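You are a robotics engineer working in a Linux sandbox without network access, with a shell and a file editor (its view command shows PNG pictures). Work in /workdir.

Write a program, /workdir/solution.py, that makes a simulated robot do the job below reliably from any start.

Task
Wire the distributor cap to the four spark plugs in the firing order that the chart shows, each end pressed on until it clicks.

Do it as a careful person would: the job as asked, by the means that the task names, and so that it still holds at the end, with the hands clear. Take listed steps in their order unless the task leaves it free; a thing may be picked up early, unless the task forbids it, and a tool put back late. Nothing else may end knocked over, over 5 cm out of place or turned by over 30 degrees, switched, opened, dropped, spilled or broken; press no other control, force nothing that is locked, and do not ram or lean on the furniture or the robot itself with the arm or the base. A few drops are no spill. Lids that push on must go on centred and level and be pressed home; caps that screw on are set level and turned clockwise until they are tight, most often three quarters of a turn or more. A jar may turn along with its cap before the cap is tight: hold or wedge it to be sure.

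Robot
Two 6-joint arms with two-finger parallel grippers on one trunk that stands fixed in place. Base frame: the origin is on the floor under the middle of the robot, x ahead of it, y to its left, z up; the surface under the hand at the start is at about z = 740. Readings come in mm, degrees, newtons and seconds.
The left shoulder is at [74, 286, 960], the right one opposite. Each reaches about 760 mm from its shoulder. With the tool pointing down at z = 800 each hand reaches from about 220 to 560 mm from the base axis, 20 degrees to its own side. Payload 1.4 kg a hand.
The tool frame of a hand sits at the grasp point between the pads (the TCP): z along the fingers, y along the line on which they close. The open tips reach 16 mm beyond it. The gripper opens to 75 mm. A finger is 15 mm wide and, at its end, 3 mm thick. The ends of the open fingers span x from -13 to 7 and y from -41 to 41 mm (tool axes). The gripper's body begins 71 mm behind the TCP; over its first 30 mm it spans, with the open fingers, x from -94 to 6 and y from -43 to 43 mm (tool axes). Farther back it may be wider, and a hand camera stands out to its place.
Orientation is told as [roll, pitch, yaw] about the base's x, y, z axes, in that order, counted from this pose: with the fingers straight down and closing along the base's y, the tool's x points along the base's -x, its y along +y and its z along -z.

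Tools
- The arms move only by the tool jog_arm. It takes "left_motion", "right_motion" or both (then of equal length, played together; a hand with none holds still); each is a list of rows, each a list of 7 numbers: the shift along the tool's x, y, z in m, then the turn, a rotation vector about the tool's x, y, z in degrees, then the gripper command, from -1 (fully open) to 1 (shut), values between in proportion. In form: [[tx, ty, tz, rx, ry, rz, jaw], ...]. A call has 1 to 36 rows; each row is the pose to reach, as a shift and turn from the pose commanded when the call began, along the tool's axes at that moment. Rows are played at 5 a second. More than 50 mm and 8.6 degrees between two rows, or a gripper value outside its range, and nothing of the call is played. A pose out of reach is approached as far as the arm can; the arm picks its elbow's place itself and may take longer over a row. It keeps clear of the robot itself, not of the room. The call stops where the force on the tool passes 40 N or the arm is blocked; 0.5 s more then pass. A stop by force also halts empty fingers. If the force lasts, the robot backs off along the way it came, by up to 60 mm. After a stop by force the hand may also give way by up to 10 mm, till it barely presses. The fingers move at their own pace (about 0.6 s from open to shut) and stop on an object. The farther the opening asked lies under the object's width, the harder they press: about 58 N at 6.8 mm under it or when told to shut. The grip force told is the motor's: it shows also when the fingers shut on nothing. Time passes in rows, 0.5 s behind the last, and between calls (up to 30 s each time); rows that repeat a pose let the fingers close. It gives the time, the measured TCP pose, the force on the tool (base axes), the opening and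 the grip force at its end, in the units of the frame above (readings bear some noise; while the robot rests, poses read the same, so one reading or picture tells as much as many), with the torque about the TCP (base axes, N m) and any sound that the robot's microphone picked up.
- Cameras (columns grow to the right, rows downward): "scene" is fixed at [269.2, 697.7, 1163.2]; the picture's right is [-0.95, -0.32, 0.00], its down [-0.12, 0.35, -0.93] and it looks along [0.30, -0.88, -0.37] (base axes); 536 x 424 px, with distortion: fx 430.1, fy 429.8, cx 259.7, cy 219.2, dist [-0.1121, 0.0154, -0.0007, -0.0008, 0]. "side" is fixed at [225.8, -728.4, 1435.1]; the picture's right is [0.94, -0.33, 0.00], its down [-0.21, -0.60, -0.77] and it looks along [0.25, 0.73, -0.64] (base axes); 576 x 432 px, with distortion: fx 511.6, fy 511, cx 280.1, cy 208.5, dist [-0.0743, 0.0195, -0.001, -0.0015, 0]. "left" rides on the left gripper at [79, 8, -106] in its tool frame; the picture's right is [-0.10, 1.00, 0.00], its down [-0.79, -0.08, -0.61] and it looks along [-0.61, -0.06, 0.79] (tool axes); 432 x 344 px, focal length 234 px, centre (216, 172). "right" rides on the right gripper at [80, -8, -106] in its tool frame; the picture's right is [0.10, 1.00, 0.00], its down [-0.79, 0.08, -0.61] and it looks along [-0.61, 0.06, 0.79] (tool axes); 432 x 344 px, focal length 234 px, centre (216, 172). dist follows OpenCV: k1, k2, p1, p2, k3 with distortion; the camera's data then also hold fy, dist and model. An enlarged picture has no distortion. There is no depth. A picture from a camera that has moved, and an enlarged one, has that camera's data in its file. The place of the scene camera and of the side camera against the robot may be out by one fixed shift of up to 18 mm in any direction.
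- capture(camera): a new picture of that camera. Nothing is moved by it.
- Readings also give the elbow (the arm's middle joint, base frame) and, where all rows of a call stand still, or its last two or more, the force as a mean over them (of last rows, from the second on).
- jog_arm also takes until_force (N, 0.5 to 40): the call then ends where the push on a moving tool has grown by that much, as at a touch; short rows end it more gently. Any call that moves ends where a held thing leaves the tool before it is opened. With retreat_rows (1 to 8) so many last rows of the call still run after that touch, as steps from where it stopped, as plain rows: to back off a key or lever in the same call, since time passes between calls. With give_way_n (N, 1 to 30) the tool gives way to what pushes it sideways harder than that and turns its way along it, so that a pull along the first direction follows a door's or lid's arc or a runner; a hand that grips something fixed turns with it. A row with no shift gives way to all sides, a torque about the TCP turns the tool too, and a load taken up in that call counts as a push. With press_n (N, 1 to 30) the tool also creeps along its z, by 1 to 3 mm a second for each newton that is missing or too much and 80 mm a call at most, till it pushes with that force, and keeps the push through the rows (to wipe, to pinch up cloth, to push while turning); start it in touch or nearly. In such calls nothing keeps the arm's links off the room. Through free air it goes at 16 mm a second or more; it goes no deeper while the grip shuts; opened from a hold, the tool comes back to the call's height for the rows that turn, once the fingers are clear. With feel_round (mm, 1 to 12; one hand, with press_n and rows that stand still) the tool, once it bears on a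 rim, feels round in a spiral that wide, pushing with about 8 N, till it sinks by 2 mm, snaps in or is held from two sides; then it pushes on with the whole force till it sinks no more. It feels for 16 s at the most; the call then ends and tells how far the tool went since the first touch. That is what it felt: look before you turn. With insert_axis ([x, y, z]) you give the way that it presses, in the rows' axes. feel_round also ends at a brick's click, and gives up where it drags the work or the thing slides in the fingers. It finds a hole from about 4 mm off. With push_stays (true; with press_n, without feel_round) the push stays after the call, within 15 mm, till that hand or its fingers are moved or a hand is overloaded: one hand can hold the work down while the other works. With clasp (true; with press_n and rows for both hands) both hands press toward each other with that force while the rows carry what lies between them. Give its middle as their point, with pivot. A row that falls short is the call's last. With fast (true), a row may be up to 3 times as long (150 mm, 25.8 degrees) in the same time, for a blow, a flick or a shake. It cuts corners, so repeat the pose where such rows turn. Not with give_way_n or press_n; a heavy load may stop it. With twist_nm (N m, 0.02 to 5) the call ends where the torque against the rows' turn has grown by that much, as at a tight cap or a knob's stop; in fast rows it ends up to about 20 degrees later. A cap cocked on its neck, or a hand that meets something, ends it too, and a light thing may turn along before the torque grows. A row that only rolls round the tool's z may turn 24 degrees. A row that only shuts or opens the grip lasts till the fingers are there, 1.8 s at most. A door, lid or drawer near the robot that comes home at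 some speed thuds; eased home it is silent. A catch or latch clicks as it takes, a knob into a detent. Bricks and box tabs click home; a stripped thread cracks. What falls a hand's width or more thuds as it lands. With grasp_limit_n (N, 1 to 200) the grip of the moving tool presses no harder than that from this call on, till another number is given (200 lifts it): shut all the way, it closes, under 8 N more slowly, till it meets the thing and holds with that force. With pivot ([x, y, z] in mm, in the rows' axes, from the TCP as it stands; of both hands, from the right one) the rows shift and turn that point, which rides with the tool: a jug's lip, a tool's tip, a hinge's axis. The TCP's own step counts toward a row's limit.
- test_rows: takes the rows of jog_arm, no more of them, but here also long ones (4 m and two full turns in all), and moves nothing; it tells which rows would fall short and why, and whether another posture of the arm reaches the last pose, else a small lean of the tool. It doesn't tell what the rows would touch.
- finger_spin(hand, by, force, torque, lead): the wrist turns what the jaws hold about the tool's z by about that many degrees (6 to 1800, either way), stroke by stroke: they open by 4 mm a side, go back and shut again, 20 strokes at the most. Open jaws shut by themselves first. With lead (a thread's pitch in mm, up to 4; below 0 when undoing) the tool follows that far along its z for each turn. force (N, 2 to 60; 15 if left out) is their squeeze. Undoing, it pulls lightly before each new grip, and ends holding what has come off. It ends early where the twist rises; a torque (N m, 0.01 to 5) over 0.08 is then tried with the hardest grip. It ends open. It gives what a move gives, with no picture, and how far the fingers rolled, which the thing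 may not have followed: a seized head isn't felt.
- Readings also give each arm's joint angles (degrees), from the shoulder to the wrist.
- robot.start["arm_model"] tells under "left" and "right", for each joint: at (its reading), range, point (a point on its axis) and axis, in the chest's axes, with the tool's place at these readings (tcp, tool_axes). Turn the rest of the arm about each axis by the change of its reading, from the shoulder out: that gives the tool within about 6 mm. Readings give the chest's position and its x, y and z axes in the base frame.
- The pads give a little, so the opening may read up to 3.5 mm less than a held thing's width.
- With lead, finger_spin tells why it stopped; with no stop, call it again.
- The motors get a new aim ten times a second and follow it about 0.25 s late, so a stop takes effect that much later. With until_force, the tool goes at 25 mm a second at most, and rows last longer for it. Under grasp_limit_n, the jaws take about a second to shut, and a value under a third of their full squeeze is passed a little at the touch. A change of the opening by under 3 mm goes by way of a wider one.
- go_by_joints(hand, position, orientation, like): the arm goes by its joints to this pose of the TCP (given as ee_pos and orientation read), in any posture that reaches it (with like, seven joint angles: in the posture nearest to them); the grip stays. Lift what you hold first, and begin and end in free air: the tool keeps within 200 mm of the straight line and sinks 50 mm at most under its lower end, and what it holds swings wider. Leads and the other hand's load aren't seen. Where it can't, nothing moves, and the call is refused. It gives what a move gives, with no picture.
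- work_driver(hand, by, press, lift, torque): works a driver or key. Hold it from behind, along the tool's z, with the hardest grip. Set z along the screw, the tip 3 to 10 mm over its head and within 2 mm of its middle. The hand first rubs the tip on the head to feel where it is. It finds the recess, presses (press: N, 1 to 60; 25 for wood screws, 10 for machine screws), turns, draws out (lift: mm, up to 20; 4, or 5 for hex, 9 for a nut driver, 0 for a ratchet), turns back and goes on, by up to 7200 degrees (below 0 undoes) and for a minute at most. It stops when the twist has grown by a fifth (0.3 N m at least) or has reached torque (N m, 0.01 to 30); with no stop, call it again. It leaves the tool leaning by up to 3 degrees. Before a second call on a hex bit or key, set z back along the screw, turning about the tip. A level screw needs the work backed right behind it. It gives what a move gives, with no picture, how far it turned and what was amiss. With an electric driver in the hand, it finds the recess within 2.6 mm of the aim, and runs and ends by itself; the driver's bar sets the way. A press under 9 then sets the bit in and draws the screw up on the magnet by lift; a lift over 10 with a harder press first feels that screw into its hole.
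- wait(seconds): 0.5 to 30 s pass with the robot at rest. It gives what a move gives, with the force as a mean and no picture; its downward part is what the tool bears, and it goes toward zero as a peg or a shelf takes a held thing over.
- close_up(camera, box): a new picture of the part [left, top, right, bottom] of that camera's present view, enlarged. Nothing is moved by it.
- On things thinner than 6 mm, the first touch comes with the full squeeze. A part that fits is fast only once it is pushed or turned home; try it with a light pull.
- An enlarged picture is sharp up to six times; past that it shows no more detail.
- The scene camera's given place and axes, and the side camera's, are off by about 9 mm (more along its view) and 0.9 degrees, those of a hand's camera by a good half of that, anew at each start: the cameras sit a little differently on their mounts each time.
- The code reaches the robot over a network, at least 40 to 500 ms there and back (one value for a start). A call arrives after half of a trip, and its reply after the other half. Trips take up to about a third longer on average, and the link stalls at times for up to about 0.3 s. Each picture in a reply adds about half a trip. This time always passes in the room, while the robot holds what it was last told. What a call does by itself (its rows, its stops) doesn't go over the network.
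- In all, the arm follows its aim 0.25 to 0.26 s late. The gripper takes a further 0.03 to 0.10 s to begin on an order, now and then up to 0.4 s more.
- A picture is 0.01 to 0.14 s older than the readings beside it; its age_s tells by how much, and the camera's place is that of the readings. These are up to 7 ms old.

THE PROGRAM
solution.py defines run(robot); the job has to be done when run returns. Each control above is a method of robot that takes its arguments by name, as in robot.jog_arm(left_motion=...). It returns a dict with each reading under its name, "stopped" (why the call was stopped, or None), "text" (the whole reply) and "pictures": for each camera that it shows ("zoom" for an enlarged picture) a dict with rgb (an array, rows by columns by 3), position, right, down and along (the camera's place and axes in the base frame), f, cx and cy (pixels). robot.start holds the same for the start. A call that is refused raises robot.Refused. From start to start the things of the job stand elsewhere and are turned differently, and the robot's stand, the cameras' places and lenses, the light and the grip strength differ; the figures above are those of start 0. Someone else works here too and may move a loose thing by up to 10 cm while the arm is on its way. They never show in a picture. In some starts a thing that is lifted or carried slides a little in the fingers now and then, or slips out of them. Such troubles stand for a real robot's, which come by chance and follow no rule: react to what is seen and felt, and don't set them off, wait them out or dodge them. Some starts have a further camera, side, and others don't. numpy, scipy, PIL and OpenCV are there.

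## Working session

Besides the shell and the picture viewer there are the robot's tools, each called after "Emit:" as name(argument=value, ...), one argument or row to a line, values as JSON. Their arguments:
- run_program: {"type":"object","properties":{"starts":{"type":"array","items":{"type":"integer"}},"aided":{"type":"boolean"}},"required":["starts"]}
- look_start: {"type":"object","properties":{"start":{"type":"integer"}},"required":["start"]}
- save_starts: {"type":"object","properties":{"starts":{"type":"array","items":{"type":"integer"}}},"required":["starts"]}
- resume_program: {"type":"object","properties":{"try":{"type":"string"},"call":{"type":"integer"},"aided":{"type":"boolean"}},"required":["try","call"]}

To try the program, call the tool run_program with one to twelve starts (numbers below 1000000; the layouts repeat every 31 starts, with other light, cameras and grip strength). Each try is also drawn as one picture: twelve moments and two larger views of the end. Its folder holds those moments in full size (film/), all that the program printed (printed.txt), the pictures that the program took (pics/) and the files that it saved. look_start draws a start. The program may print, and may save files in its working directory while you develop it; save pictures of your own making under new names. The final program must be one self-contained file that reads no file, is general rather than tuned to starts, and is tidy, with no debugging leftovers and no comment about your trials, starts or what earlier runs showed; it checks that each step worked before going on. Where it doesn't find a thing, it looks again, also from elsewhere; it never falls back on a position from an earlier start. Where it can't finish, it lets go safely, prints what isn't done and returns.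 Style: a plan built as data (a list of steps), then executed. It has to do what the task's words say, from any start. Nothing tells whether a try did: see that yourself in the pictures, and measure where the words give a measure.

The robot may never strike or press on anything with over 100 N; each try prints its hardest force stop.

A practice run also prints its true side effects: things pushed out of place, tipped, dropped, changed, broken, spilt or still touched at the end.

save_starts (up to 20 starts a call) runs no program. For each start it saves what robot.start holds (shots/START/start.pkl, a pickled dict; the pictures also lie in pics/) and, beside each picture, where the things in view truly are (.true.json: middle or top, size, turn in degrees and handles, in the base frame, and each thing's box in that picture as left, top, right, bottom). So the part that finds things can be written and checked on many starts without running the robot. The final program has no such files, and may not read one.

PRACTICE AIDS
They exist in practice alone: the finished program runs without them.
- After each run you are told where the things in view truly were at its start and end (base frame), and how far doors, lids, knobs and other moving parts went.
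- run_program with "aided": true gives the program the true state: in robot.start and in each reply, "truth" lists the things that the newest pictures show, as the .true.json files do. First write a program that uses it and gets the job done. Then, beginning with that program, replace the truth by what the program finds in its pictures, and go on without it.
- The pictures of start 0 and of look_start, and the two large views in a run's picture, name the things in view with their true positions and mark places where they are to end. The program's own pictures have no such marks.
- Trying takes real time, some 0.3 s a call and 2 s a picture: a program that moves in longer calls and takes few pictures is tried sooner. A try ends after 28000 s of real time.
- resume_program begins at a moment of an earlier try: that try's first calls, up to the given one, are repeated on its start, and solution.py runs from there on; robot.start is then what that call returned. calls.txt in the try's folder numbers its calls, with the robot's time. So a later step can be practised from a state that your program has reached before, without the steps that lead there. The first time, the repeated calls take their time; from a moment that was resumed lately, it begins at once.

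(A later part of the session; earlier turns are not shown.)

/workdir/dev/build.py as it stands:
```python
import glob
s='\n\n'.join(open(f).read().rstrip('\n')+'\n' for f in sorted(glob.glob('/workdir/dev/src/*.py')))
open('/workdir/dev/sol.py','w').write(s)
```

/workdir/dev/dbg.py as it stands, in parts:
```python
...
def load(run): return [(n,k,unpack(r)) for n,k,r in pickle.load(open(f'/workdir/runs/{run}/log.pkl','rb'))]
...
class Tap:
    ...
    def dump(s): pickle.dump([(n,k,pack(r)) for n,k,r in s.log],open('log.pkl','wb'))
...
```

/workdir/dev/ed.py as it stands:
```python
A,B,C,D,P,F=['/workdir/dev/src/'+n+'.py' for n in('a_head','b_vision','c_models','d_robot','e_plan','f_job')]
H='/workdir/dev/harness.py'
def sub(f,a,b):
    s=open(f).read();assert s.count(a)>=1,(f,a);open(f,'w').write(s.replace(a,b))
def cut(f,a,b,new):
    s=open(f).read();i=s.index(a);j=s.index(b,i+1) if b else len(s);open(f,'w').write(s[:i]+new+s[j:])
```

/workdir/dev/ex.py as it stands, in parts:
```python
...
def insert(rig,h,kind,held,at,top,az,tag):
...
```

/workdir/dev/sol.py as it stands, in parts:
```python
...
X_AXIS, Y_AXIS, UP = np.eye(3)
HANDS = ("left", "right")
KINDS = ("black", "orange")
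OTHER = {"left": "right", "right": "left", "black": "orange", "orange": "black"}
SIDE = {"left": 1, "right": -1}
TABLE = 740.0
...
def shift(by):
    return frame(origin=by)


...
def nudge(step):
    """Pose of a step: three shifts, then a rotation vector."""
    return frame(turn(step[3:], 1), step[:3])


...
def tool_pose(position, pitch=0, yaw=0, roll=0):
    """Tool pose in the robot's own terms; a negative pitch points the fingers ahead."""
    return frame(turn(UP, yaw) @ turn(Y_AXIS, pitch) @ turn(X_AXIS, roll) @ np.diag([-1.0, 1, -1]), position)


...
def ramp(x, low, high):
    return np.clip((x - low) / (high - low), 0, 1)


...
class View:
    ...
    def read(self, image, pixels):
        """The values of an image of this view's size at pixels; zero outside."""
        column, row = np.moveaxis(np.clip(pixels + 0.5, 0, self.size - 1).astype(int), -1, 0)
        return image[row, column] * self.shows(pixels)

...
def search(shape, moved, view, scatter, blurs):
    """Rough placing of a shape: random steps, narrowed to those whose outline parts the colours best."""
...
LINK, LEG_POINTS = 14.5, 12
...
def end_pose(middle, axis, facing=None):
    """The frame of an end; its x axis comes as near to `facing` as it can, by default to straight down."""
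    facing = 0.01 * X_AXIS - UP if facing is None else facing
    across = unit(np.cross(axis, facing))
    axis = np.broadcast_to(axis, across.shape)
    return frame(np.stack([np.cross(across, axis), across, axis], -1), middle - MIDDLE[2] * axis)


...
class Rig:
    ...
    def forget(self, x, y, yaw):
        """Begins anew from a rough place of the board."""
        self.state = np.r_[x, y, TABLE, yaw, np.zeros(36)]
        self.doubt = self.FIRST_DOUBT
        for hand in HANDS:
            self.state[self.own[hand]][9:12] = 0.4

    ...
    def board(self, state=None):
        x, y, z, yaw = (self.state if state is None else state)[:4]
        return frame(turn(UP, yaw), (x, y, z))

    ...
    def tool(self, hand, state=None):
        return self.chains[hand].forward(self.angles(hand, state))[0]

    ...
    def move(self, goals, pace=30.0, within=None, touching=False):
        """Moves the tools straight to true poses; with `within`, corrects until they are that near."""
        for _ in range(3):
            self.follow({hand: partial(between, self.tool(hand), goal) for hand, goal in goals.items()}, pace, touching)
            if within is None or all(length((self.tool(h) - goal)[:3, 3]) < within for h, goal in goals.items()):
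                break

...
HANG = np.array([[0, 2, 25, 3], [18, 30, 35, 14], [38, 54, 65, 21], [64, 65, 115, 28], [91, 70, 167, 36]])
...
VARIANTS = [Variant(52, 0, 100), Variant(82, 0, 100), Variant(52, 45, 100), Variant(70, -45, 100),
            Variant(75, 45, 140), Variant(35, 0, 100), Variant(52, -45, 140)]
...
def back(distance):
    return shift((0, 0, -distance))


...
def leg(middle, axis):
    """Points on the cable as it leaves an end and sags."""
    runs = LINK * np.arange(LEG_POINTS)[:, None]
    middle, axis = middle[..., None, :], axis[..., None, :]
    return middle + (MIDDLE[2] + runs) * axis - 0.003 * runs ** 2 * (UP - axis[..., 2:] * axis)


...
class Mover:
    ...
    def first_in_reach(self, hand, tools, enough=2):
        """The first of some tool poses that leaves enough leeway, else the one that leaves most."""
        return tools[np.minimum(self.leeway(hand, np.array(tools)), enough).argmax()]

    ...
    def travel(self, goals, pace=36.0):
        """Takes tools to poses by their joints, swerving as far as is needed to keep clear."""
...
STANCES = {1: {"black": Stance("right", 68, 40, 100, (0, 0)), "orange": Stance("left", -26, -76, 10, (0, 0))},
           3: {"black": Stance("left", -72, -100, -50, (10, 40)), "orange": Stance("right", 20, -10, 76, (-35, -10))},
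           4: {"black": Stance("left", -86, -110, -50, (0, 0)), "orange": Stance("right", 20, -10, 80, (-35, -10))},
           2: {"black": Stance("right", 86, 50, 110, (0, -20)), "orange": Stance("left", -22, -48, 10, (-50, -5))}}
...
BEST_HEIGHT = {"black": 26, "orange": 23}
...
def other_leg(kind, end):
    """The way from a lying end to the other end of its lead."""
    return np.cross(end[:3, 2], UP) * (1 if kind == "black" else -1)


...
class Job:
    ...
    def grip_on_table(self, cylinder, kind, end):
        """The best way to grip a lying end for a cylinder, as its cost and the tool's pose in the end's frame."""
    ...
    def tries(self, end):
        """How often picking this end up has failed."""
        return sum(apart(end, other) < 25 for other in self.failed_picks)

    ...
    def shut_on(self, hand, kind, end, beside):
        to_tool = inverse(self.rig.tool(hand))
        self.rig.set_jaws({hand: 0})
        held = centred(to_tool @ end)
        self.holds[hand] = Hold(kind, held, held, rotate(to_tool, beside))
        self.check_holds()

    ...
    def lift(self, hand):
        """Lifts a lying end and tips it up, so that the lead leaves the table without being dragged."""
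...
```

```bash
cd /workdir; cat runs/037_start260/printed.txt; grep -n -i -v -E "^[0-9]+ [0-9.]+ s (jog_arm|capture|close_up|wait)$" runs/037_start260/calls.txt | head; sed -n 75,200p runs/037_start260/calls.txt | awk '{printf "%s:%s:%s ", $1,$2,substr($4,1,4)}'; echo; ls runs/037_start260/pics | head -5;  ls runs/037_start260/pics | wc -l; ls runs/037_start260/film; cat dev/solution_debug.py
```

```text
share 3: there is no room to take the hanging end
share 3: the hanging orange end did not come between the fingers
share 3: stopped in row 1 (left hand): the arm was blocked (arm near the other arm); the commanded pose is now the measured one
share 3: there is no room to take the hanging end
carry 3: the arm would meet the other arm
All four leads are on.
75:126.6:jog_ 76:128.8:jog_ 77:132.9:jog_ 78:133.2:capt 79:134.6:capt 80:136.8:jog_ 81:137.1:capt 82:138.1:capt 83:145.4:jog_ 84:145.7:capt 85:147.5:jog_ 86:148.7:jog_ 87:149.0:clos 88:150.5:jog_ 89:151.7:jog_ 90:152.8:jog_ 91:154.2:jog_ 92:156.0:jog_ 93:157.8:jog_ 94:160.8:jog_ 95:165.7:jog_ 96:169.3:jog_ 97:171.3:wait 98:171.6:capt 99:172.0:capt 100:185.9:jog_ 101:187.9:wait 102:188.2:capt 103:188.6:capt 104:193.9:jog_ 105:194.2:clos 106:197.0:jog_ 107:197.3:clos 108:200.1:jog_ 109:200.4:clos 110:202.3:jog_ 111:203.7:jog_ 112:205.1:jog_ 113:206.3:jog_ 114:209.7:jog_ 115:214.9:jog_ 116:220.8:jog_ 117:222.8:wait 118:223.1:capt 119:223.7:capt 120:239.0:jog_ 121:241.0:wait 122:241.3:capt 123:241.7:capt 124:251.5:jog_ 125:257.3:jog_ 126:258.9:jog_ 127:263.7:jog_ 128:270.1:jog_ 129:272.1:wait 130:272.4:capt 131:272.8:capt 132:278.2:jog_ 133:278.5:clos 134:281.1:jog_ 135:281.4:clos 136:284.3:jog_ 137:284.6:clos 138:287.0:jog_ 139:287.2:clos 140:289.6:jog_ 141:289.9:clos 142:292.8:jog_ 143:298.7:jog_ 144:300.1:jog_ 145:303.9:jog_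 146:310.4:jog_ 147:312.4:wait 148:312.7:capt 149:313.1:capt 150:326.3:jog_ 151:328.3:wait 152:328.6:capt 153:329.0:capt 154:337.3:jog_ 155:339.1:jog_ 156:340.7:jog_ 157:341.7:jog_ 158:347.4:jog_ 159:348.9:jog_ 160:354.2:jog_ 161:357.8:jog_ 162:359.8:wait 163:360.1:capt 164:360.5:capt 165:377.6:jog_ 166:379.6:wait 167:379.8:capt 168:380.2:capt 169:393.7:jog_ 170:395.8:wait 171:396.1:capt 172:396.6:capt 173:412.8:jog_ 174:414.8:wait 175:415.1:capt 176:415.5:capt 177:432.3:jog_ 178:434.3:wait 179:434.6:capt 180:435.0:capt 181:444.5:jog_ 182:451.9:jog_ 183:453.2:jog_ 184:459.5:jog_ 185:466.7:jog_ 186:468.6:wait 187:468.9:capt 188:469.3:capt 189:480.7:jog_ 190:482.7:wait 191:482.9:capt 192:483.4:capt 193:492.8:jog_ 194:493.1:clos 195:495.8:jog_ 196:496.1:clos 197:499.0:jog_ 198:499.3:clos 199:501.2:jog_ 200:504.5:jog_ 
000_left.json
000_left.png
000_right.json
000_right.png
000_scene.json
248
00_0s.png
01_18s.png
02_56s.png
03_85s.png
04_108s.png
05_154s.png
06_210s.png
07_304s.png
08_413s.png
09_520s.png
10_720s.png
11_782s.png
import sys; sys.path.insert(0,'/workdir/dev')
import harness
def run(robot): harness.main(robot,snap=('let_go',))
```

View /workdir/runs/037_start260/film.png

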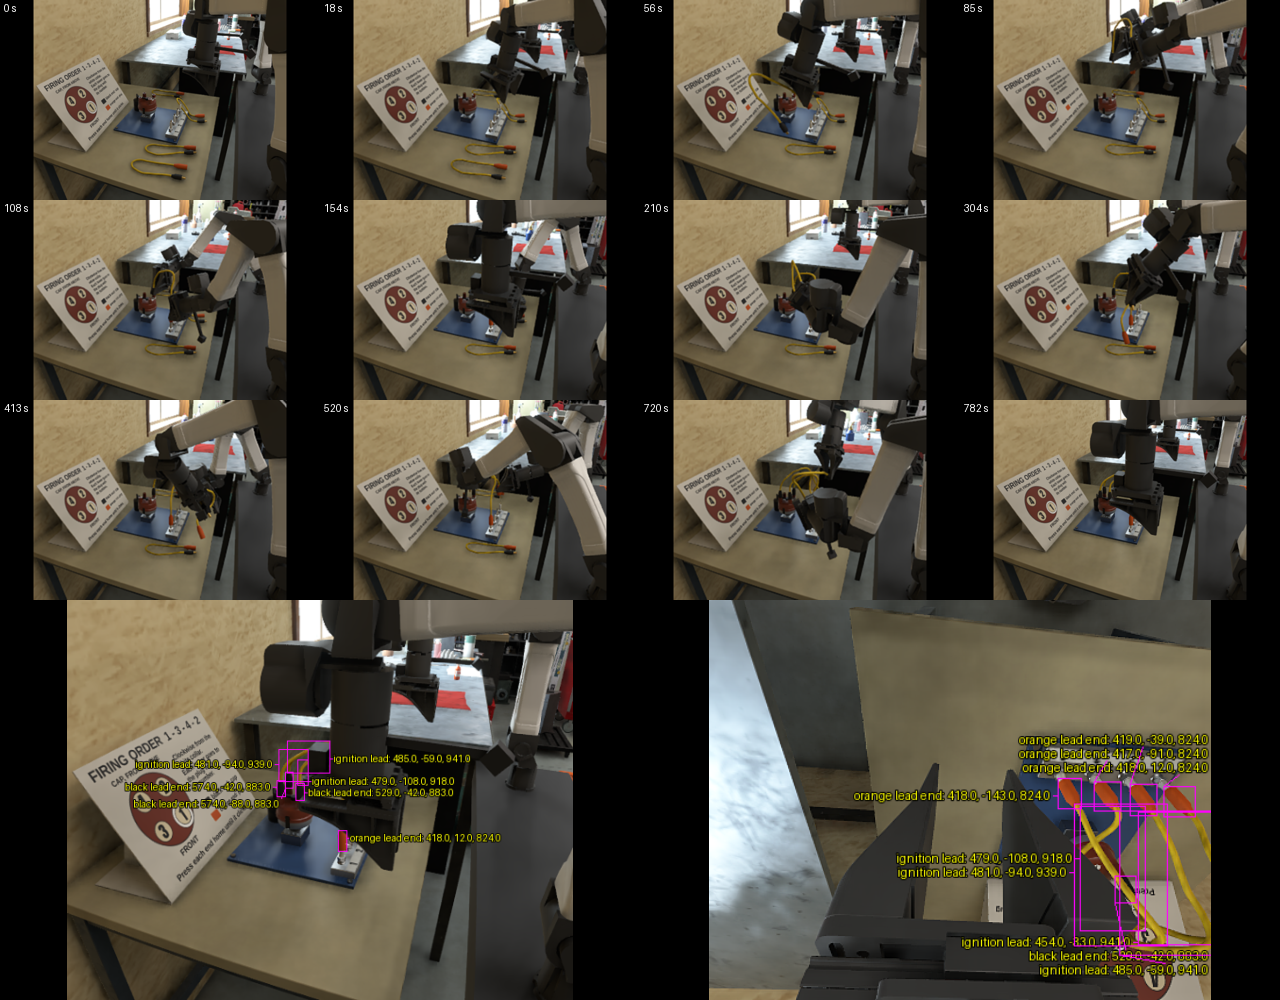

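```bash
cd /workdir && cp solution.py dev/solution_final_036.py && cat > solution.py <<'E'
def run(robot):
    print(robot.start["text"][:1500])
    for name in ("scene", "side", "left", "right"):
        try:
            robot.capture(camera=name)
        except robot.Refused as e:
            print(name, e)
E
```

```text
(no output)
```

Emit:
resume_program(
  try="037_start260",
  call=154,
)

```text
start 260: the program ran to its end; ended at 339 s after 4 calls; force stops 0; side effects: ig lead a is still touched; ig lead is still touched; picture: runs/038_start260/film.png
truly, at the start (base frame, mm): ignition lead middle [430.0, 209.0, 745.0]; black lead end middle [328.0, 222.0, 748.0], turned -84.0 degrees; orange lead end middle [333.0, 175.0, 749.0], turned -84.0 degrees; ignition lead middle [416.0, 107.0, 745.0]; black lead end middle [316.0, 95.0, 748.0], turned -70.0 degrees; orange lead end middle [323.0, 69.0, 749.0], turned -80.0 degrees; ignition lead middle [395.0, -168.0, 775.0]; black lead end middle [307.0, -130.0, 749.0], turned -67.0 degrees; orange lead end middle [325.0, -174.0, 749.0], turned -68.0 degrees; ignition lead middle [576.0, -367.0, 745.0]; black lead end middle [476.0, -341.0, 748.0], turned -91.0 degrees; orange lead end middle [476.0, -388.0, 749.0], turned -91.0 degrees
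truly, at the end (base frame, mm): ignition lead middle [458.0, -40.0, 942.0]; black lead end middle [529.0, -88.0, 883.0], turned -170.0 degrees; orange lead end middle [418.0, 12.0, 824.0], turned -118.0 degrees; ignition lead middle [416.0, 107.0, 745.0]; black lead end middle [316.0, 95.0, 748.0], turned -70.0 degrees; orange lead end middle [323.0, 69.0, 749.0], turned -80.0 degrees; ignition lead middle [434.0, 181.0, 929.0]; black lead end middle [366.0, 243.0, 1003.0], turned 11.0 degrees; orange lead end middle [402.0, 231.0, 828.0], turned -40.0 degrees; ignition lead middle [576.0, -367.0, 745.0]; black lead end middle [476.0, -341.0, 748.0], turned -91.0 degrees; orange lead end middle [476.0, -388.0, 749.0], turned -91.0 degrees
time: 337.3
left_ee_pos: [368.9, 244.3, 1001.1]
left_orientation: [39.2, -7.2, -24.9]
left_force: [0.6, 0.0, -0.3]
left_torque: [0.01, -0.02, 0.0]
left_width: 15.1
left_gripper_force: 56.0
left_joint angles: [29.3, 12.1, 0.0, 93.9, 70.3, 129.6, 5.7]
left_elbow: [126.0, 263.0, 1217.9]
left hand out of reach, approached as far as the arm can: row 1 (row 1: the arm would meet the other arm; short by 6.0 mm and 2.0 degrees)
right_ee_pos: [336.1, 184.8, 867.9]
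right_orientation: [2.5, -55.0, 10.3]
right_force: [0.8, -0.4, 0.1]
right_torque: [-0.01, 0.03, -0.05]
right_width: 55.3
right_gripper_force: 0.0
right_joint angles: [69.8, 44.8, 0.0, 79.9, 16.9, 133.0, 42.5]
right_elbow: [131.1, -106.9, 1147.0]
right hand out of reach, approached as far as the arm can: row 1 (row 1: the arm would meet the other arm; short by 9.0 mm and 1.0 degrees)
left joints allow a turn about the tool's z of: [100.0, 0.0]
right joints allow a turn about the tool's z of: [70.0, 0.0]
chest position: [-0.0, -0.0, 959.9]
chest axes: [[1.0, 0.0, 0.0], [0.0, 1.0, 0.0], [0.0, 0.0, 1.0]]
stops so far: 4
stopped in row 1 (left hand): the arm was blocked (arm near the other arm); the commanded pose is now the measured one
```

```bash
cd /workdir && cp dev/solution_final_036.py solution.py && ls runs | tail -3 && ls runs/038*/pics | tail
```

```text
037_start265
037_start266
038_start260
190_scene.json
190_scene.png
191_side.json
191_side.png
192_left.json
192_left.png
193_right.json
193_right.png
```

```bash
cd /workdir && python3 -c "
import cv2,numpy as np
ims=[cv2.resize(cv2.imread(f'runs/038_start260/pics/{n}.png'),(600,470)) for n in ('190_scene','191_side','192_left','193_right')]
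cv2.imwrite('dev/view/a.png',np.vstack([np.hstack(ims[:2]),np.hstack(ims[2:])]))"; cmp solution.py dev/sol.py && echo same
```

```text
same
```

View /workdir/dev/view/a.png

```text
The path /workdir/dev/view/a.png does not exist. Please provide a valid path.
```

```bash
cd /workdir && ls dev/view view 2>&1 | head; python3 -c "
import cv2,numpy as np
ims=[cv2.resize(cv2.imread(f'runs/038_start260/pics/{n}.png'),(600,470)) for n in ('190_scene','191_side','192_left','193_right')]
print(cv2.imwrite('view/stop260.png',np.vstack([np.hstack(ims[:2]),np.hstack(ims[2:])])))"
```

```text
ls: cannot access 'dev/view': No such file or directory
view:
a.png
b.png
right0.png
right12.png
right24.png
s0.png
s1.png
s19.png
True
```

View /workdir/view/stop260.png

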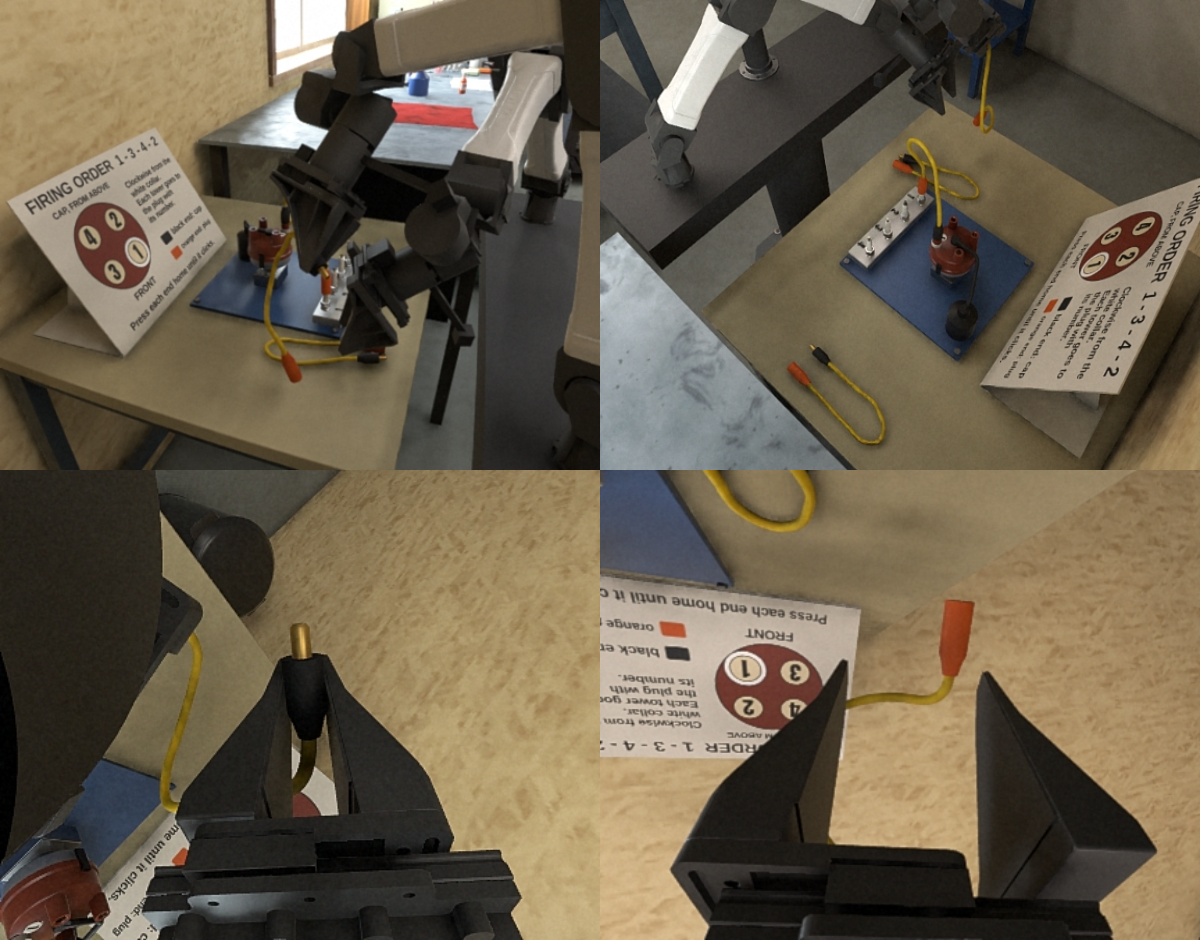

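```bash
cd /workdir/dev && export OMP_NUM_THREADS=1 && awk 'length>135{print FILENAME":"FNR": "length}' src/*.py; python3 - <<'E'
import ast,re,collections
s=open('sol.py').read();t=ast.parse(s)
names=collections.Counter(re.findall(r'[A-Za-z_]\w*',s))
defs=set()
for n in ast.walk(t):
    if isinstance(n,(ast.FunctionDef,ast.ClassDef)):defs.add(n.name)
    if isinstance(n,ast.Name) and isinstance(n.ctx,ast.Store):defs.add(n.id)
    if isinstance(n,ast.Attribute) and isinstance(n.ctx,ast.Store):defs.add(n.attr)
    if isinstance(n,ast.alias):defs.add(n.asname or n.name)
print('once:',[d for d in defs if names[d]<2])
for f in ast.walk(t):
    if isinstance(f,ast.FunctionDef):
        st={n.id for n in ast.walk(f) if isinstance(n,ast.Name) and isinstance(n.ctx,ast.Store)}|{a.arg for a in f.args.args}
        ld={n.id for n in ast.walk(f) if isinstance(n,ast.Name) and isinstance(n.ctx,ast.Load)}
        u=st-ld-{'_','self'}
        if u:print(f.name,u)
print([l for l in s.split('\n') if re.search(r'open\(|truth|pickle|json|start ?\d|trial run|debug',l)])
E
cat fake.py | head -24; ls ../shots | head -3; ls ../shots/$(ls ../shots | head -1)
```

```text
src/e_plan.py:27: 138
src/f_job.py:152: 137
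src/f_job.py:492: 145
src/f_job.py:499: 143
once: ['run']
[]
# dry run on a fake robot that moves exactly and shows the start pictures
import sys;sys.path.insert(0,'/workdir/dev')
from dbg import *
d=pickle.load(open('/workdir/shots/0/start.pkl','rb'))
V=False
class R:
    Refused=KeyError;start=d
    def __init__(s):s.r=dict(d)
    def wait(s,**k):return s.r
    def jog_arm(s,**k):
        r=dict(s.r)
        for h in HANDS:
            if h+'_motion' in k:
                rows=np.array(k[h+'_motion']);assert len(rows)<=36
                P=[np.eye(4)]+[nudge(x[:6]*([1000]*3+[1]*3)) for x in rows]
                st=np.array([step_of(inverse(a)@b) for a,b in zip(P,P[1:])]);assert length(st[:,:3]).max()<50 and length(st[:,3:]).max()<8.6,st
                ro,pi,ya=r[h+'_orientation'];T=tool_pose(r[h+'_ee_pos'],pi,ya,ro)@P[-1]
                r[h+'_ee_pos']=T[:3,3].tolist();r[h+'_orientation']=Rotation.from_matrix(T[:3,:3]@np.diag([-1.,1,-1])).as_euler('xyz',degrees=True).tolist()
                r[h+'_width']=max(16,(1-rows[-1,6])*37.5)
        if V:print('   rows',len(rows),[(np.round(r[h+'_ee_pos']).tolist(),np.round(r[h+'_orientation']).tolist()) for h in HANDS])
        r['stopped']=None;r['text']='';r['heard']='snap';s.r=r;return r
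om=sol.minimise
def mm(cost,mean,*a,**k):
    t=time.time();r=om(cost,mean,*a,**k)
0
1
10
pics
start.pkl
```

```bash
cd /workdir/dev && export OMP_NUM_THREADS=1 && cat > fuzz.py <<'E'
# feeds the real program pictures that do not belong to its poses; it must end without an exception
import sys,pickle,glob,json,time,warnings,traceback;sys.path.insert(0,'/workdir/dev')
import sol;from sol import *
d=pickle.load(open('/workdir/shots/0/start.pkl','rb'))
seed=int(sys.argv[1]);rng=np.random.default_rng(seed)
pics={h:glob.glob(f'/workdir/runs/037_start26*/pics/*_{h}.png') for h in ('left','right','zoom')}
def picture(name,like):
    p=dict(like);mode=rng.integers(5);shape=p['rgb'].shape
    if mode==0:p['rgb']=np.zeros(shape,np.uint8)
    elif mode==1:p['rgb']=np.full(shape,[(255,255,255),(200,170,20),(200,70,20),(128,117,88)][rng.integers(4)],np.uint8)
    elif name in pics:p['rgb']=cv2.resize(cv2.imread(pics[name][rng.integers(len(pics[name]))]),shape[1::-1])[:,:,::-1].copy()
    return p
class Ref(Exception):pass
class R:
    Refused=Ref;start=d;n=0
    def __init__(s):s.r=dict(d)
    def wait(s,**k):return s.r
    def go_by_joints(s,**k):raise Ref('no')
    def capture(s,camera):s.n+=1;return {'pictures':{camera:picture(camera,d['pictures'][camera])}}
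    def close_up(s,camera,box):
        p=picture('zoom',d['pictures'][camera]);k=p['rgb'].shape[1]/(box[2]-box[0])
        assert 0<=box[0]<box[2]<=432 and 0<=box[1]<box[3]<=344,box
        p.update(f=p['f']*k,cx=(p['cx']-box[0])*k,cy=(p['cy']-box[1])*k);return {'pictures':{'zoom':p}}
    def jog_arm(s,**k):
        r=dict(s.r)
        for h in HANDS:
            if h+'_motion' in k:
                rows=np.array(k[h+'_motion']);assert len(rows)<=36 and np.isfinite(rows).all()
                ro,pi,ya=r[h+'_orientation'];T=tool_pose(r[h+'_ee_pos'],pi,ya,ro)@nudge(rows[-1,:6]*([1000]*3+[1]*3))
                r[h+'_ee_pos']=T[:3,3].tolist();r[h+'_orientation']=Rotation.from_matrix(T[:3,:3]@np.diag([-1.,1,-1])).as_euler('xyz',degrees=True).tolist()
                r[h+'_width']=max(16,(1-rows[-1,6])*37.5)
        r['stopped']='blocked' if rng.random()<0.01 else None;r['text']='';r['heard']='';s.r=r;return r
def sometimes(name,fake,p):
    old=getattr(Job,name);setattr(Job,name,lambda s,*a:fake(s,*a) if rng.random()<p else old(s,*a))
if seed%4:sometimes('find_the_board',lambda s:s.rig.forget(501,-65,0),1)
if seed%4>1:
    def pick(s,c):
        if s.holds:return
        kind='orange';h=STANCES[c][kind].hand;s.variants={x:list(VARIANTS) for x in HANDS};s.spent={k:[] for k in KINDS}
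        end=end_pose(np.array([280,-65+SIDE[h]*220,749.]),X_AXIS);g=s.grip_on_table(c,kind,end)[1]
        s.mover.travel({h:shift(110*UP)@end@g});s.rig.move({h:end@g});s.shut_on(h,kind,end,other_leg(kind,end));s.lift(h)
    sometimes('pick_up',pick,0.8)
if seed%4>2:
    sometimes('look_closely',lambda s,h,k,e:e,0.9)
    sometimes('present',lambda s,h,m:(s.mover.travel({h:m.holding,OTHER[h]:m.taking@back(110)}),m)[1],0.9)
sol.MOST_TROUBLES=12
t=time.time();run(R());print('ended',round(time.time()-t))
E
for s in 0 1 2 3 7; do echo "== $s"; timeout 200 python3 fuzz.py $s 2>&1 | cut -c1-130 | sort | uniq -c | sort -rn | head -12; done
```

```text
== 0
      7 find_the_board: the right hand did not see the board
      4 find_the_board: the left hand did not see the board
      2 find_the_board: blocked
      1 ended 36
      1 Not wired: cylinder 1, 3, 4, 2
== 1
      8 pick_up 1: the orange end is no longer where it was seen
      2 pick_up 1: the black end is no longer where it was seen
      2 pick_up 1: no loose lead was found within reach
      1 pick_up 1: blocked
      1 ended 41
      1 Not wired: cylinder 1, 3, 4, 2
== 2
      8 share 1: the hanging black end was not seen
      2 share 1: the black end is not seen well from close by
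      1 share 1: the hanging end could not be taken, so the lead was laid down
      1 pick_up 1: no loose lead was found within reach
      1 pick_up 1: blocked
      1 ended 60
      1 Not wired: cylinder 1, 3, 4, 2
== 3
      9 line_up 1 black: the black end is not seen between the fingers
      4 share 1: the black end is not seen well from close by
      1 ended 45
      1 Not wired: cylinder 1, 3, 4, 2
== 7
      9 line_up 1 black: the black end is not seen between the fingers
      1 share 1: the hanging black end was not seen
      1 share 1: the black end is not seen well from close by
      1 pick_up 1: no loose lead was found within reach
      1 line_up 1 black: the black end sits badly between the fingers
      1 ended 47
      1 Not wired: cylinder 1, 3, 4, 2
```

```bash
cd /workdir/dev && export OMP_NUM_THREADS=1 && sed -n '27p' src/e_plan.py; sed -n '152p;492p;499p' src/f_job.py; sed -n '3,5p' src/e_plan.py; grep -n "goals = {hand: way" src/f_job.py
```

```text
# Balls (x, y, z, radius) in the tool's frame that fill a finger with the hollow of its back, from its inner face, and the rest of a hand.
        costs += 0.15 * np.abs(skews) + np.abs(heights - BEST_HEIGHT[kind]) / 3 + lack + 6 * min(self.tries(end), 2) * ramp(gaps, 30, 10)
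            goals = {hand: way[stage] if hand in self.holds else self.mover.first_in_reach(hand, [way[stage] @ back(far) for far in (40, 20, 0)])
        rig.move({hand: self.mover.first_in_reach(hand, shift(shares * max(TABLE + height - rig.tool(hand)[2, 3], 0) * UP) @ rig.tool(hand), 0)
# In the tool's frame: the held end as last seen, the same as it was gripped, and the way to the lead's other leg.
# Then by how much the hanging lead's course was seen to differ from what HANG tells, and whether this grip has failed at the board.
NO_MISS = np.zeros((1 + 2 * LEG_POINTS, 3))
492:            goals = {hand: way[stage] if hand in self.holds else self.mover.first_in_reach(hand, [way[stage] @ back(far) for far in (40, 20, 0)])
```

```bash
cd /workdir/dev && export OMP_NUM_THREADS=1 && python3 - <<'E'
from ed import *
sub(P,'''# Balls (x, y, z, radius) in the tool's frame that fill a finger with the hollow of its back, from its inner face, and the rest of a hand.
''','''# Balls (x, y, z, radius) in the tool's frame that fill a finger with the hollow of its back, y counting from its inner face.
# Then those that fill the rest of a hand.
''')
sub(P,'''# In the tool's frame: the held end as last seen, the same as it was gripped, and the way to the lead's other leg.
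# Then by how much the hanging lead's course was seen to differ from what HANG tells, and whether this grip has failed at the board.
NO_MISS = np.zeros((1 + 2 * LEG_POINTS, 3))
''','''NO_MISS = np.zeros((1 + 2 * LEG_POINTS, 3))
# In the tool's frame: the held end as last seen, the same as it was gripped, and the way to the lead's other leg.
# Then by how much the hanging lead's course was seen to differ from what HANG tells,
# and whether this grip has failed at the board.
''')
sub(F,'''        costs += 0.15 * np.abs(skews) + np.abs(heights - BEST_HEIGHT[kind]) / 3 + lack + 6 * min(self.tries(end), 2) * ramp(gaps, 30, 10)
''','''        costs += (0.15 * np.abs(skews) + np.abs(heights - BEST_HEIGHT[kind]) / 3 + lack
                  + 6 * min(self.tries(end), 2) * ramp(gaps, 30, 10))
''')
sub(F,'''            goals = {hand: way[stage] if hand in self.holds else self.mover.first_in_reach(hand, [way[stage] @ back(far) for far in (40, 20, 0)])
                     for hand, way in ways.items()}
''','''            goals = {hand: way[stage] if hand in self.holds
                     else self.mover.first_in_reach(hand, [way[stage] @ back(far) for far in (40, 20, 0)])
                     for hand, way in ways.items()}
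''')
sub(F,'''        rig.move({hand: self.mover.first_in_reach(hand, shift(shares * max(TABLE + height - rig.tool(hand)[2, 3], 0) * UP) @ rig.tool(hand), 0)
''','''        rig.move({hand: self.mover.first_in_reach(
                      hand, shift(shares * max(TABLE + height - rig.tool(hand)[2, 3], 0) * UP) @ rig.tool(hand), 0)
''')
E
python3 build.py; python3 - <<'E'
import ast
print('same code:',ast.dump(ast.parse(open('sol.py').read()))==ast.dump(ast.parse(open('solution_final_036.py').read())))
E
cp sol.py ../solution.py; cp -r src src_039; cp sol.py solution_039.py
```

```text
same code: True
```

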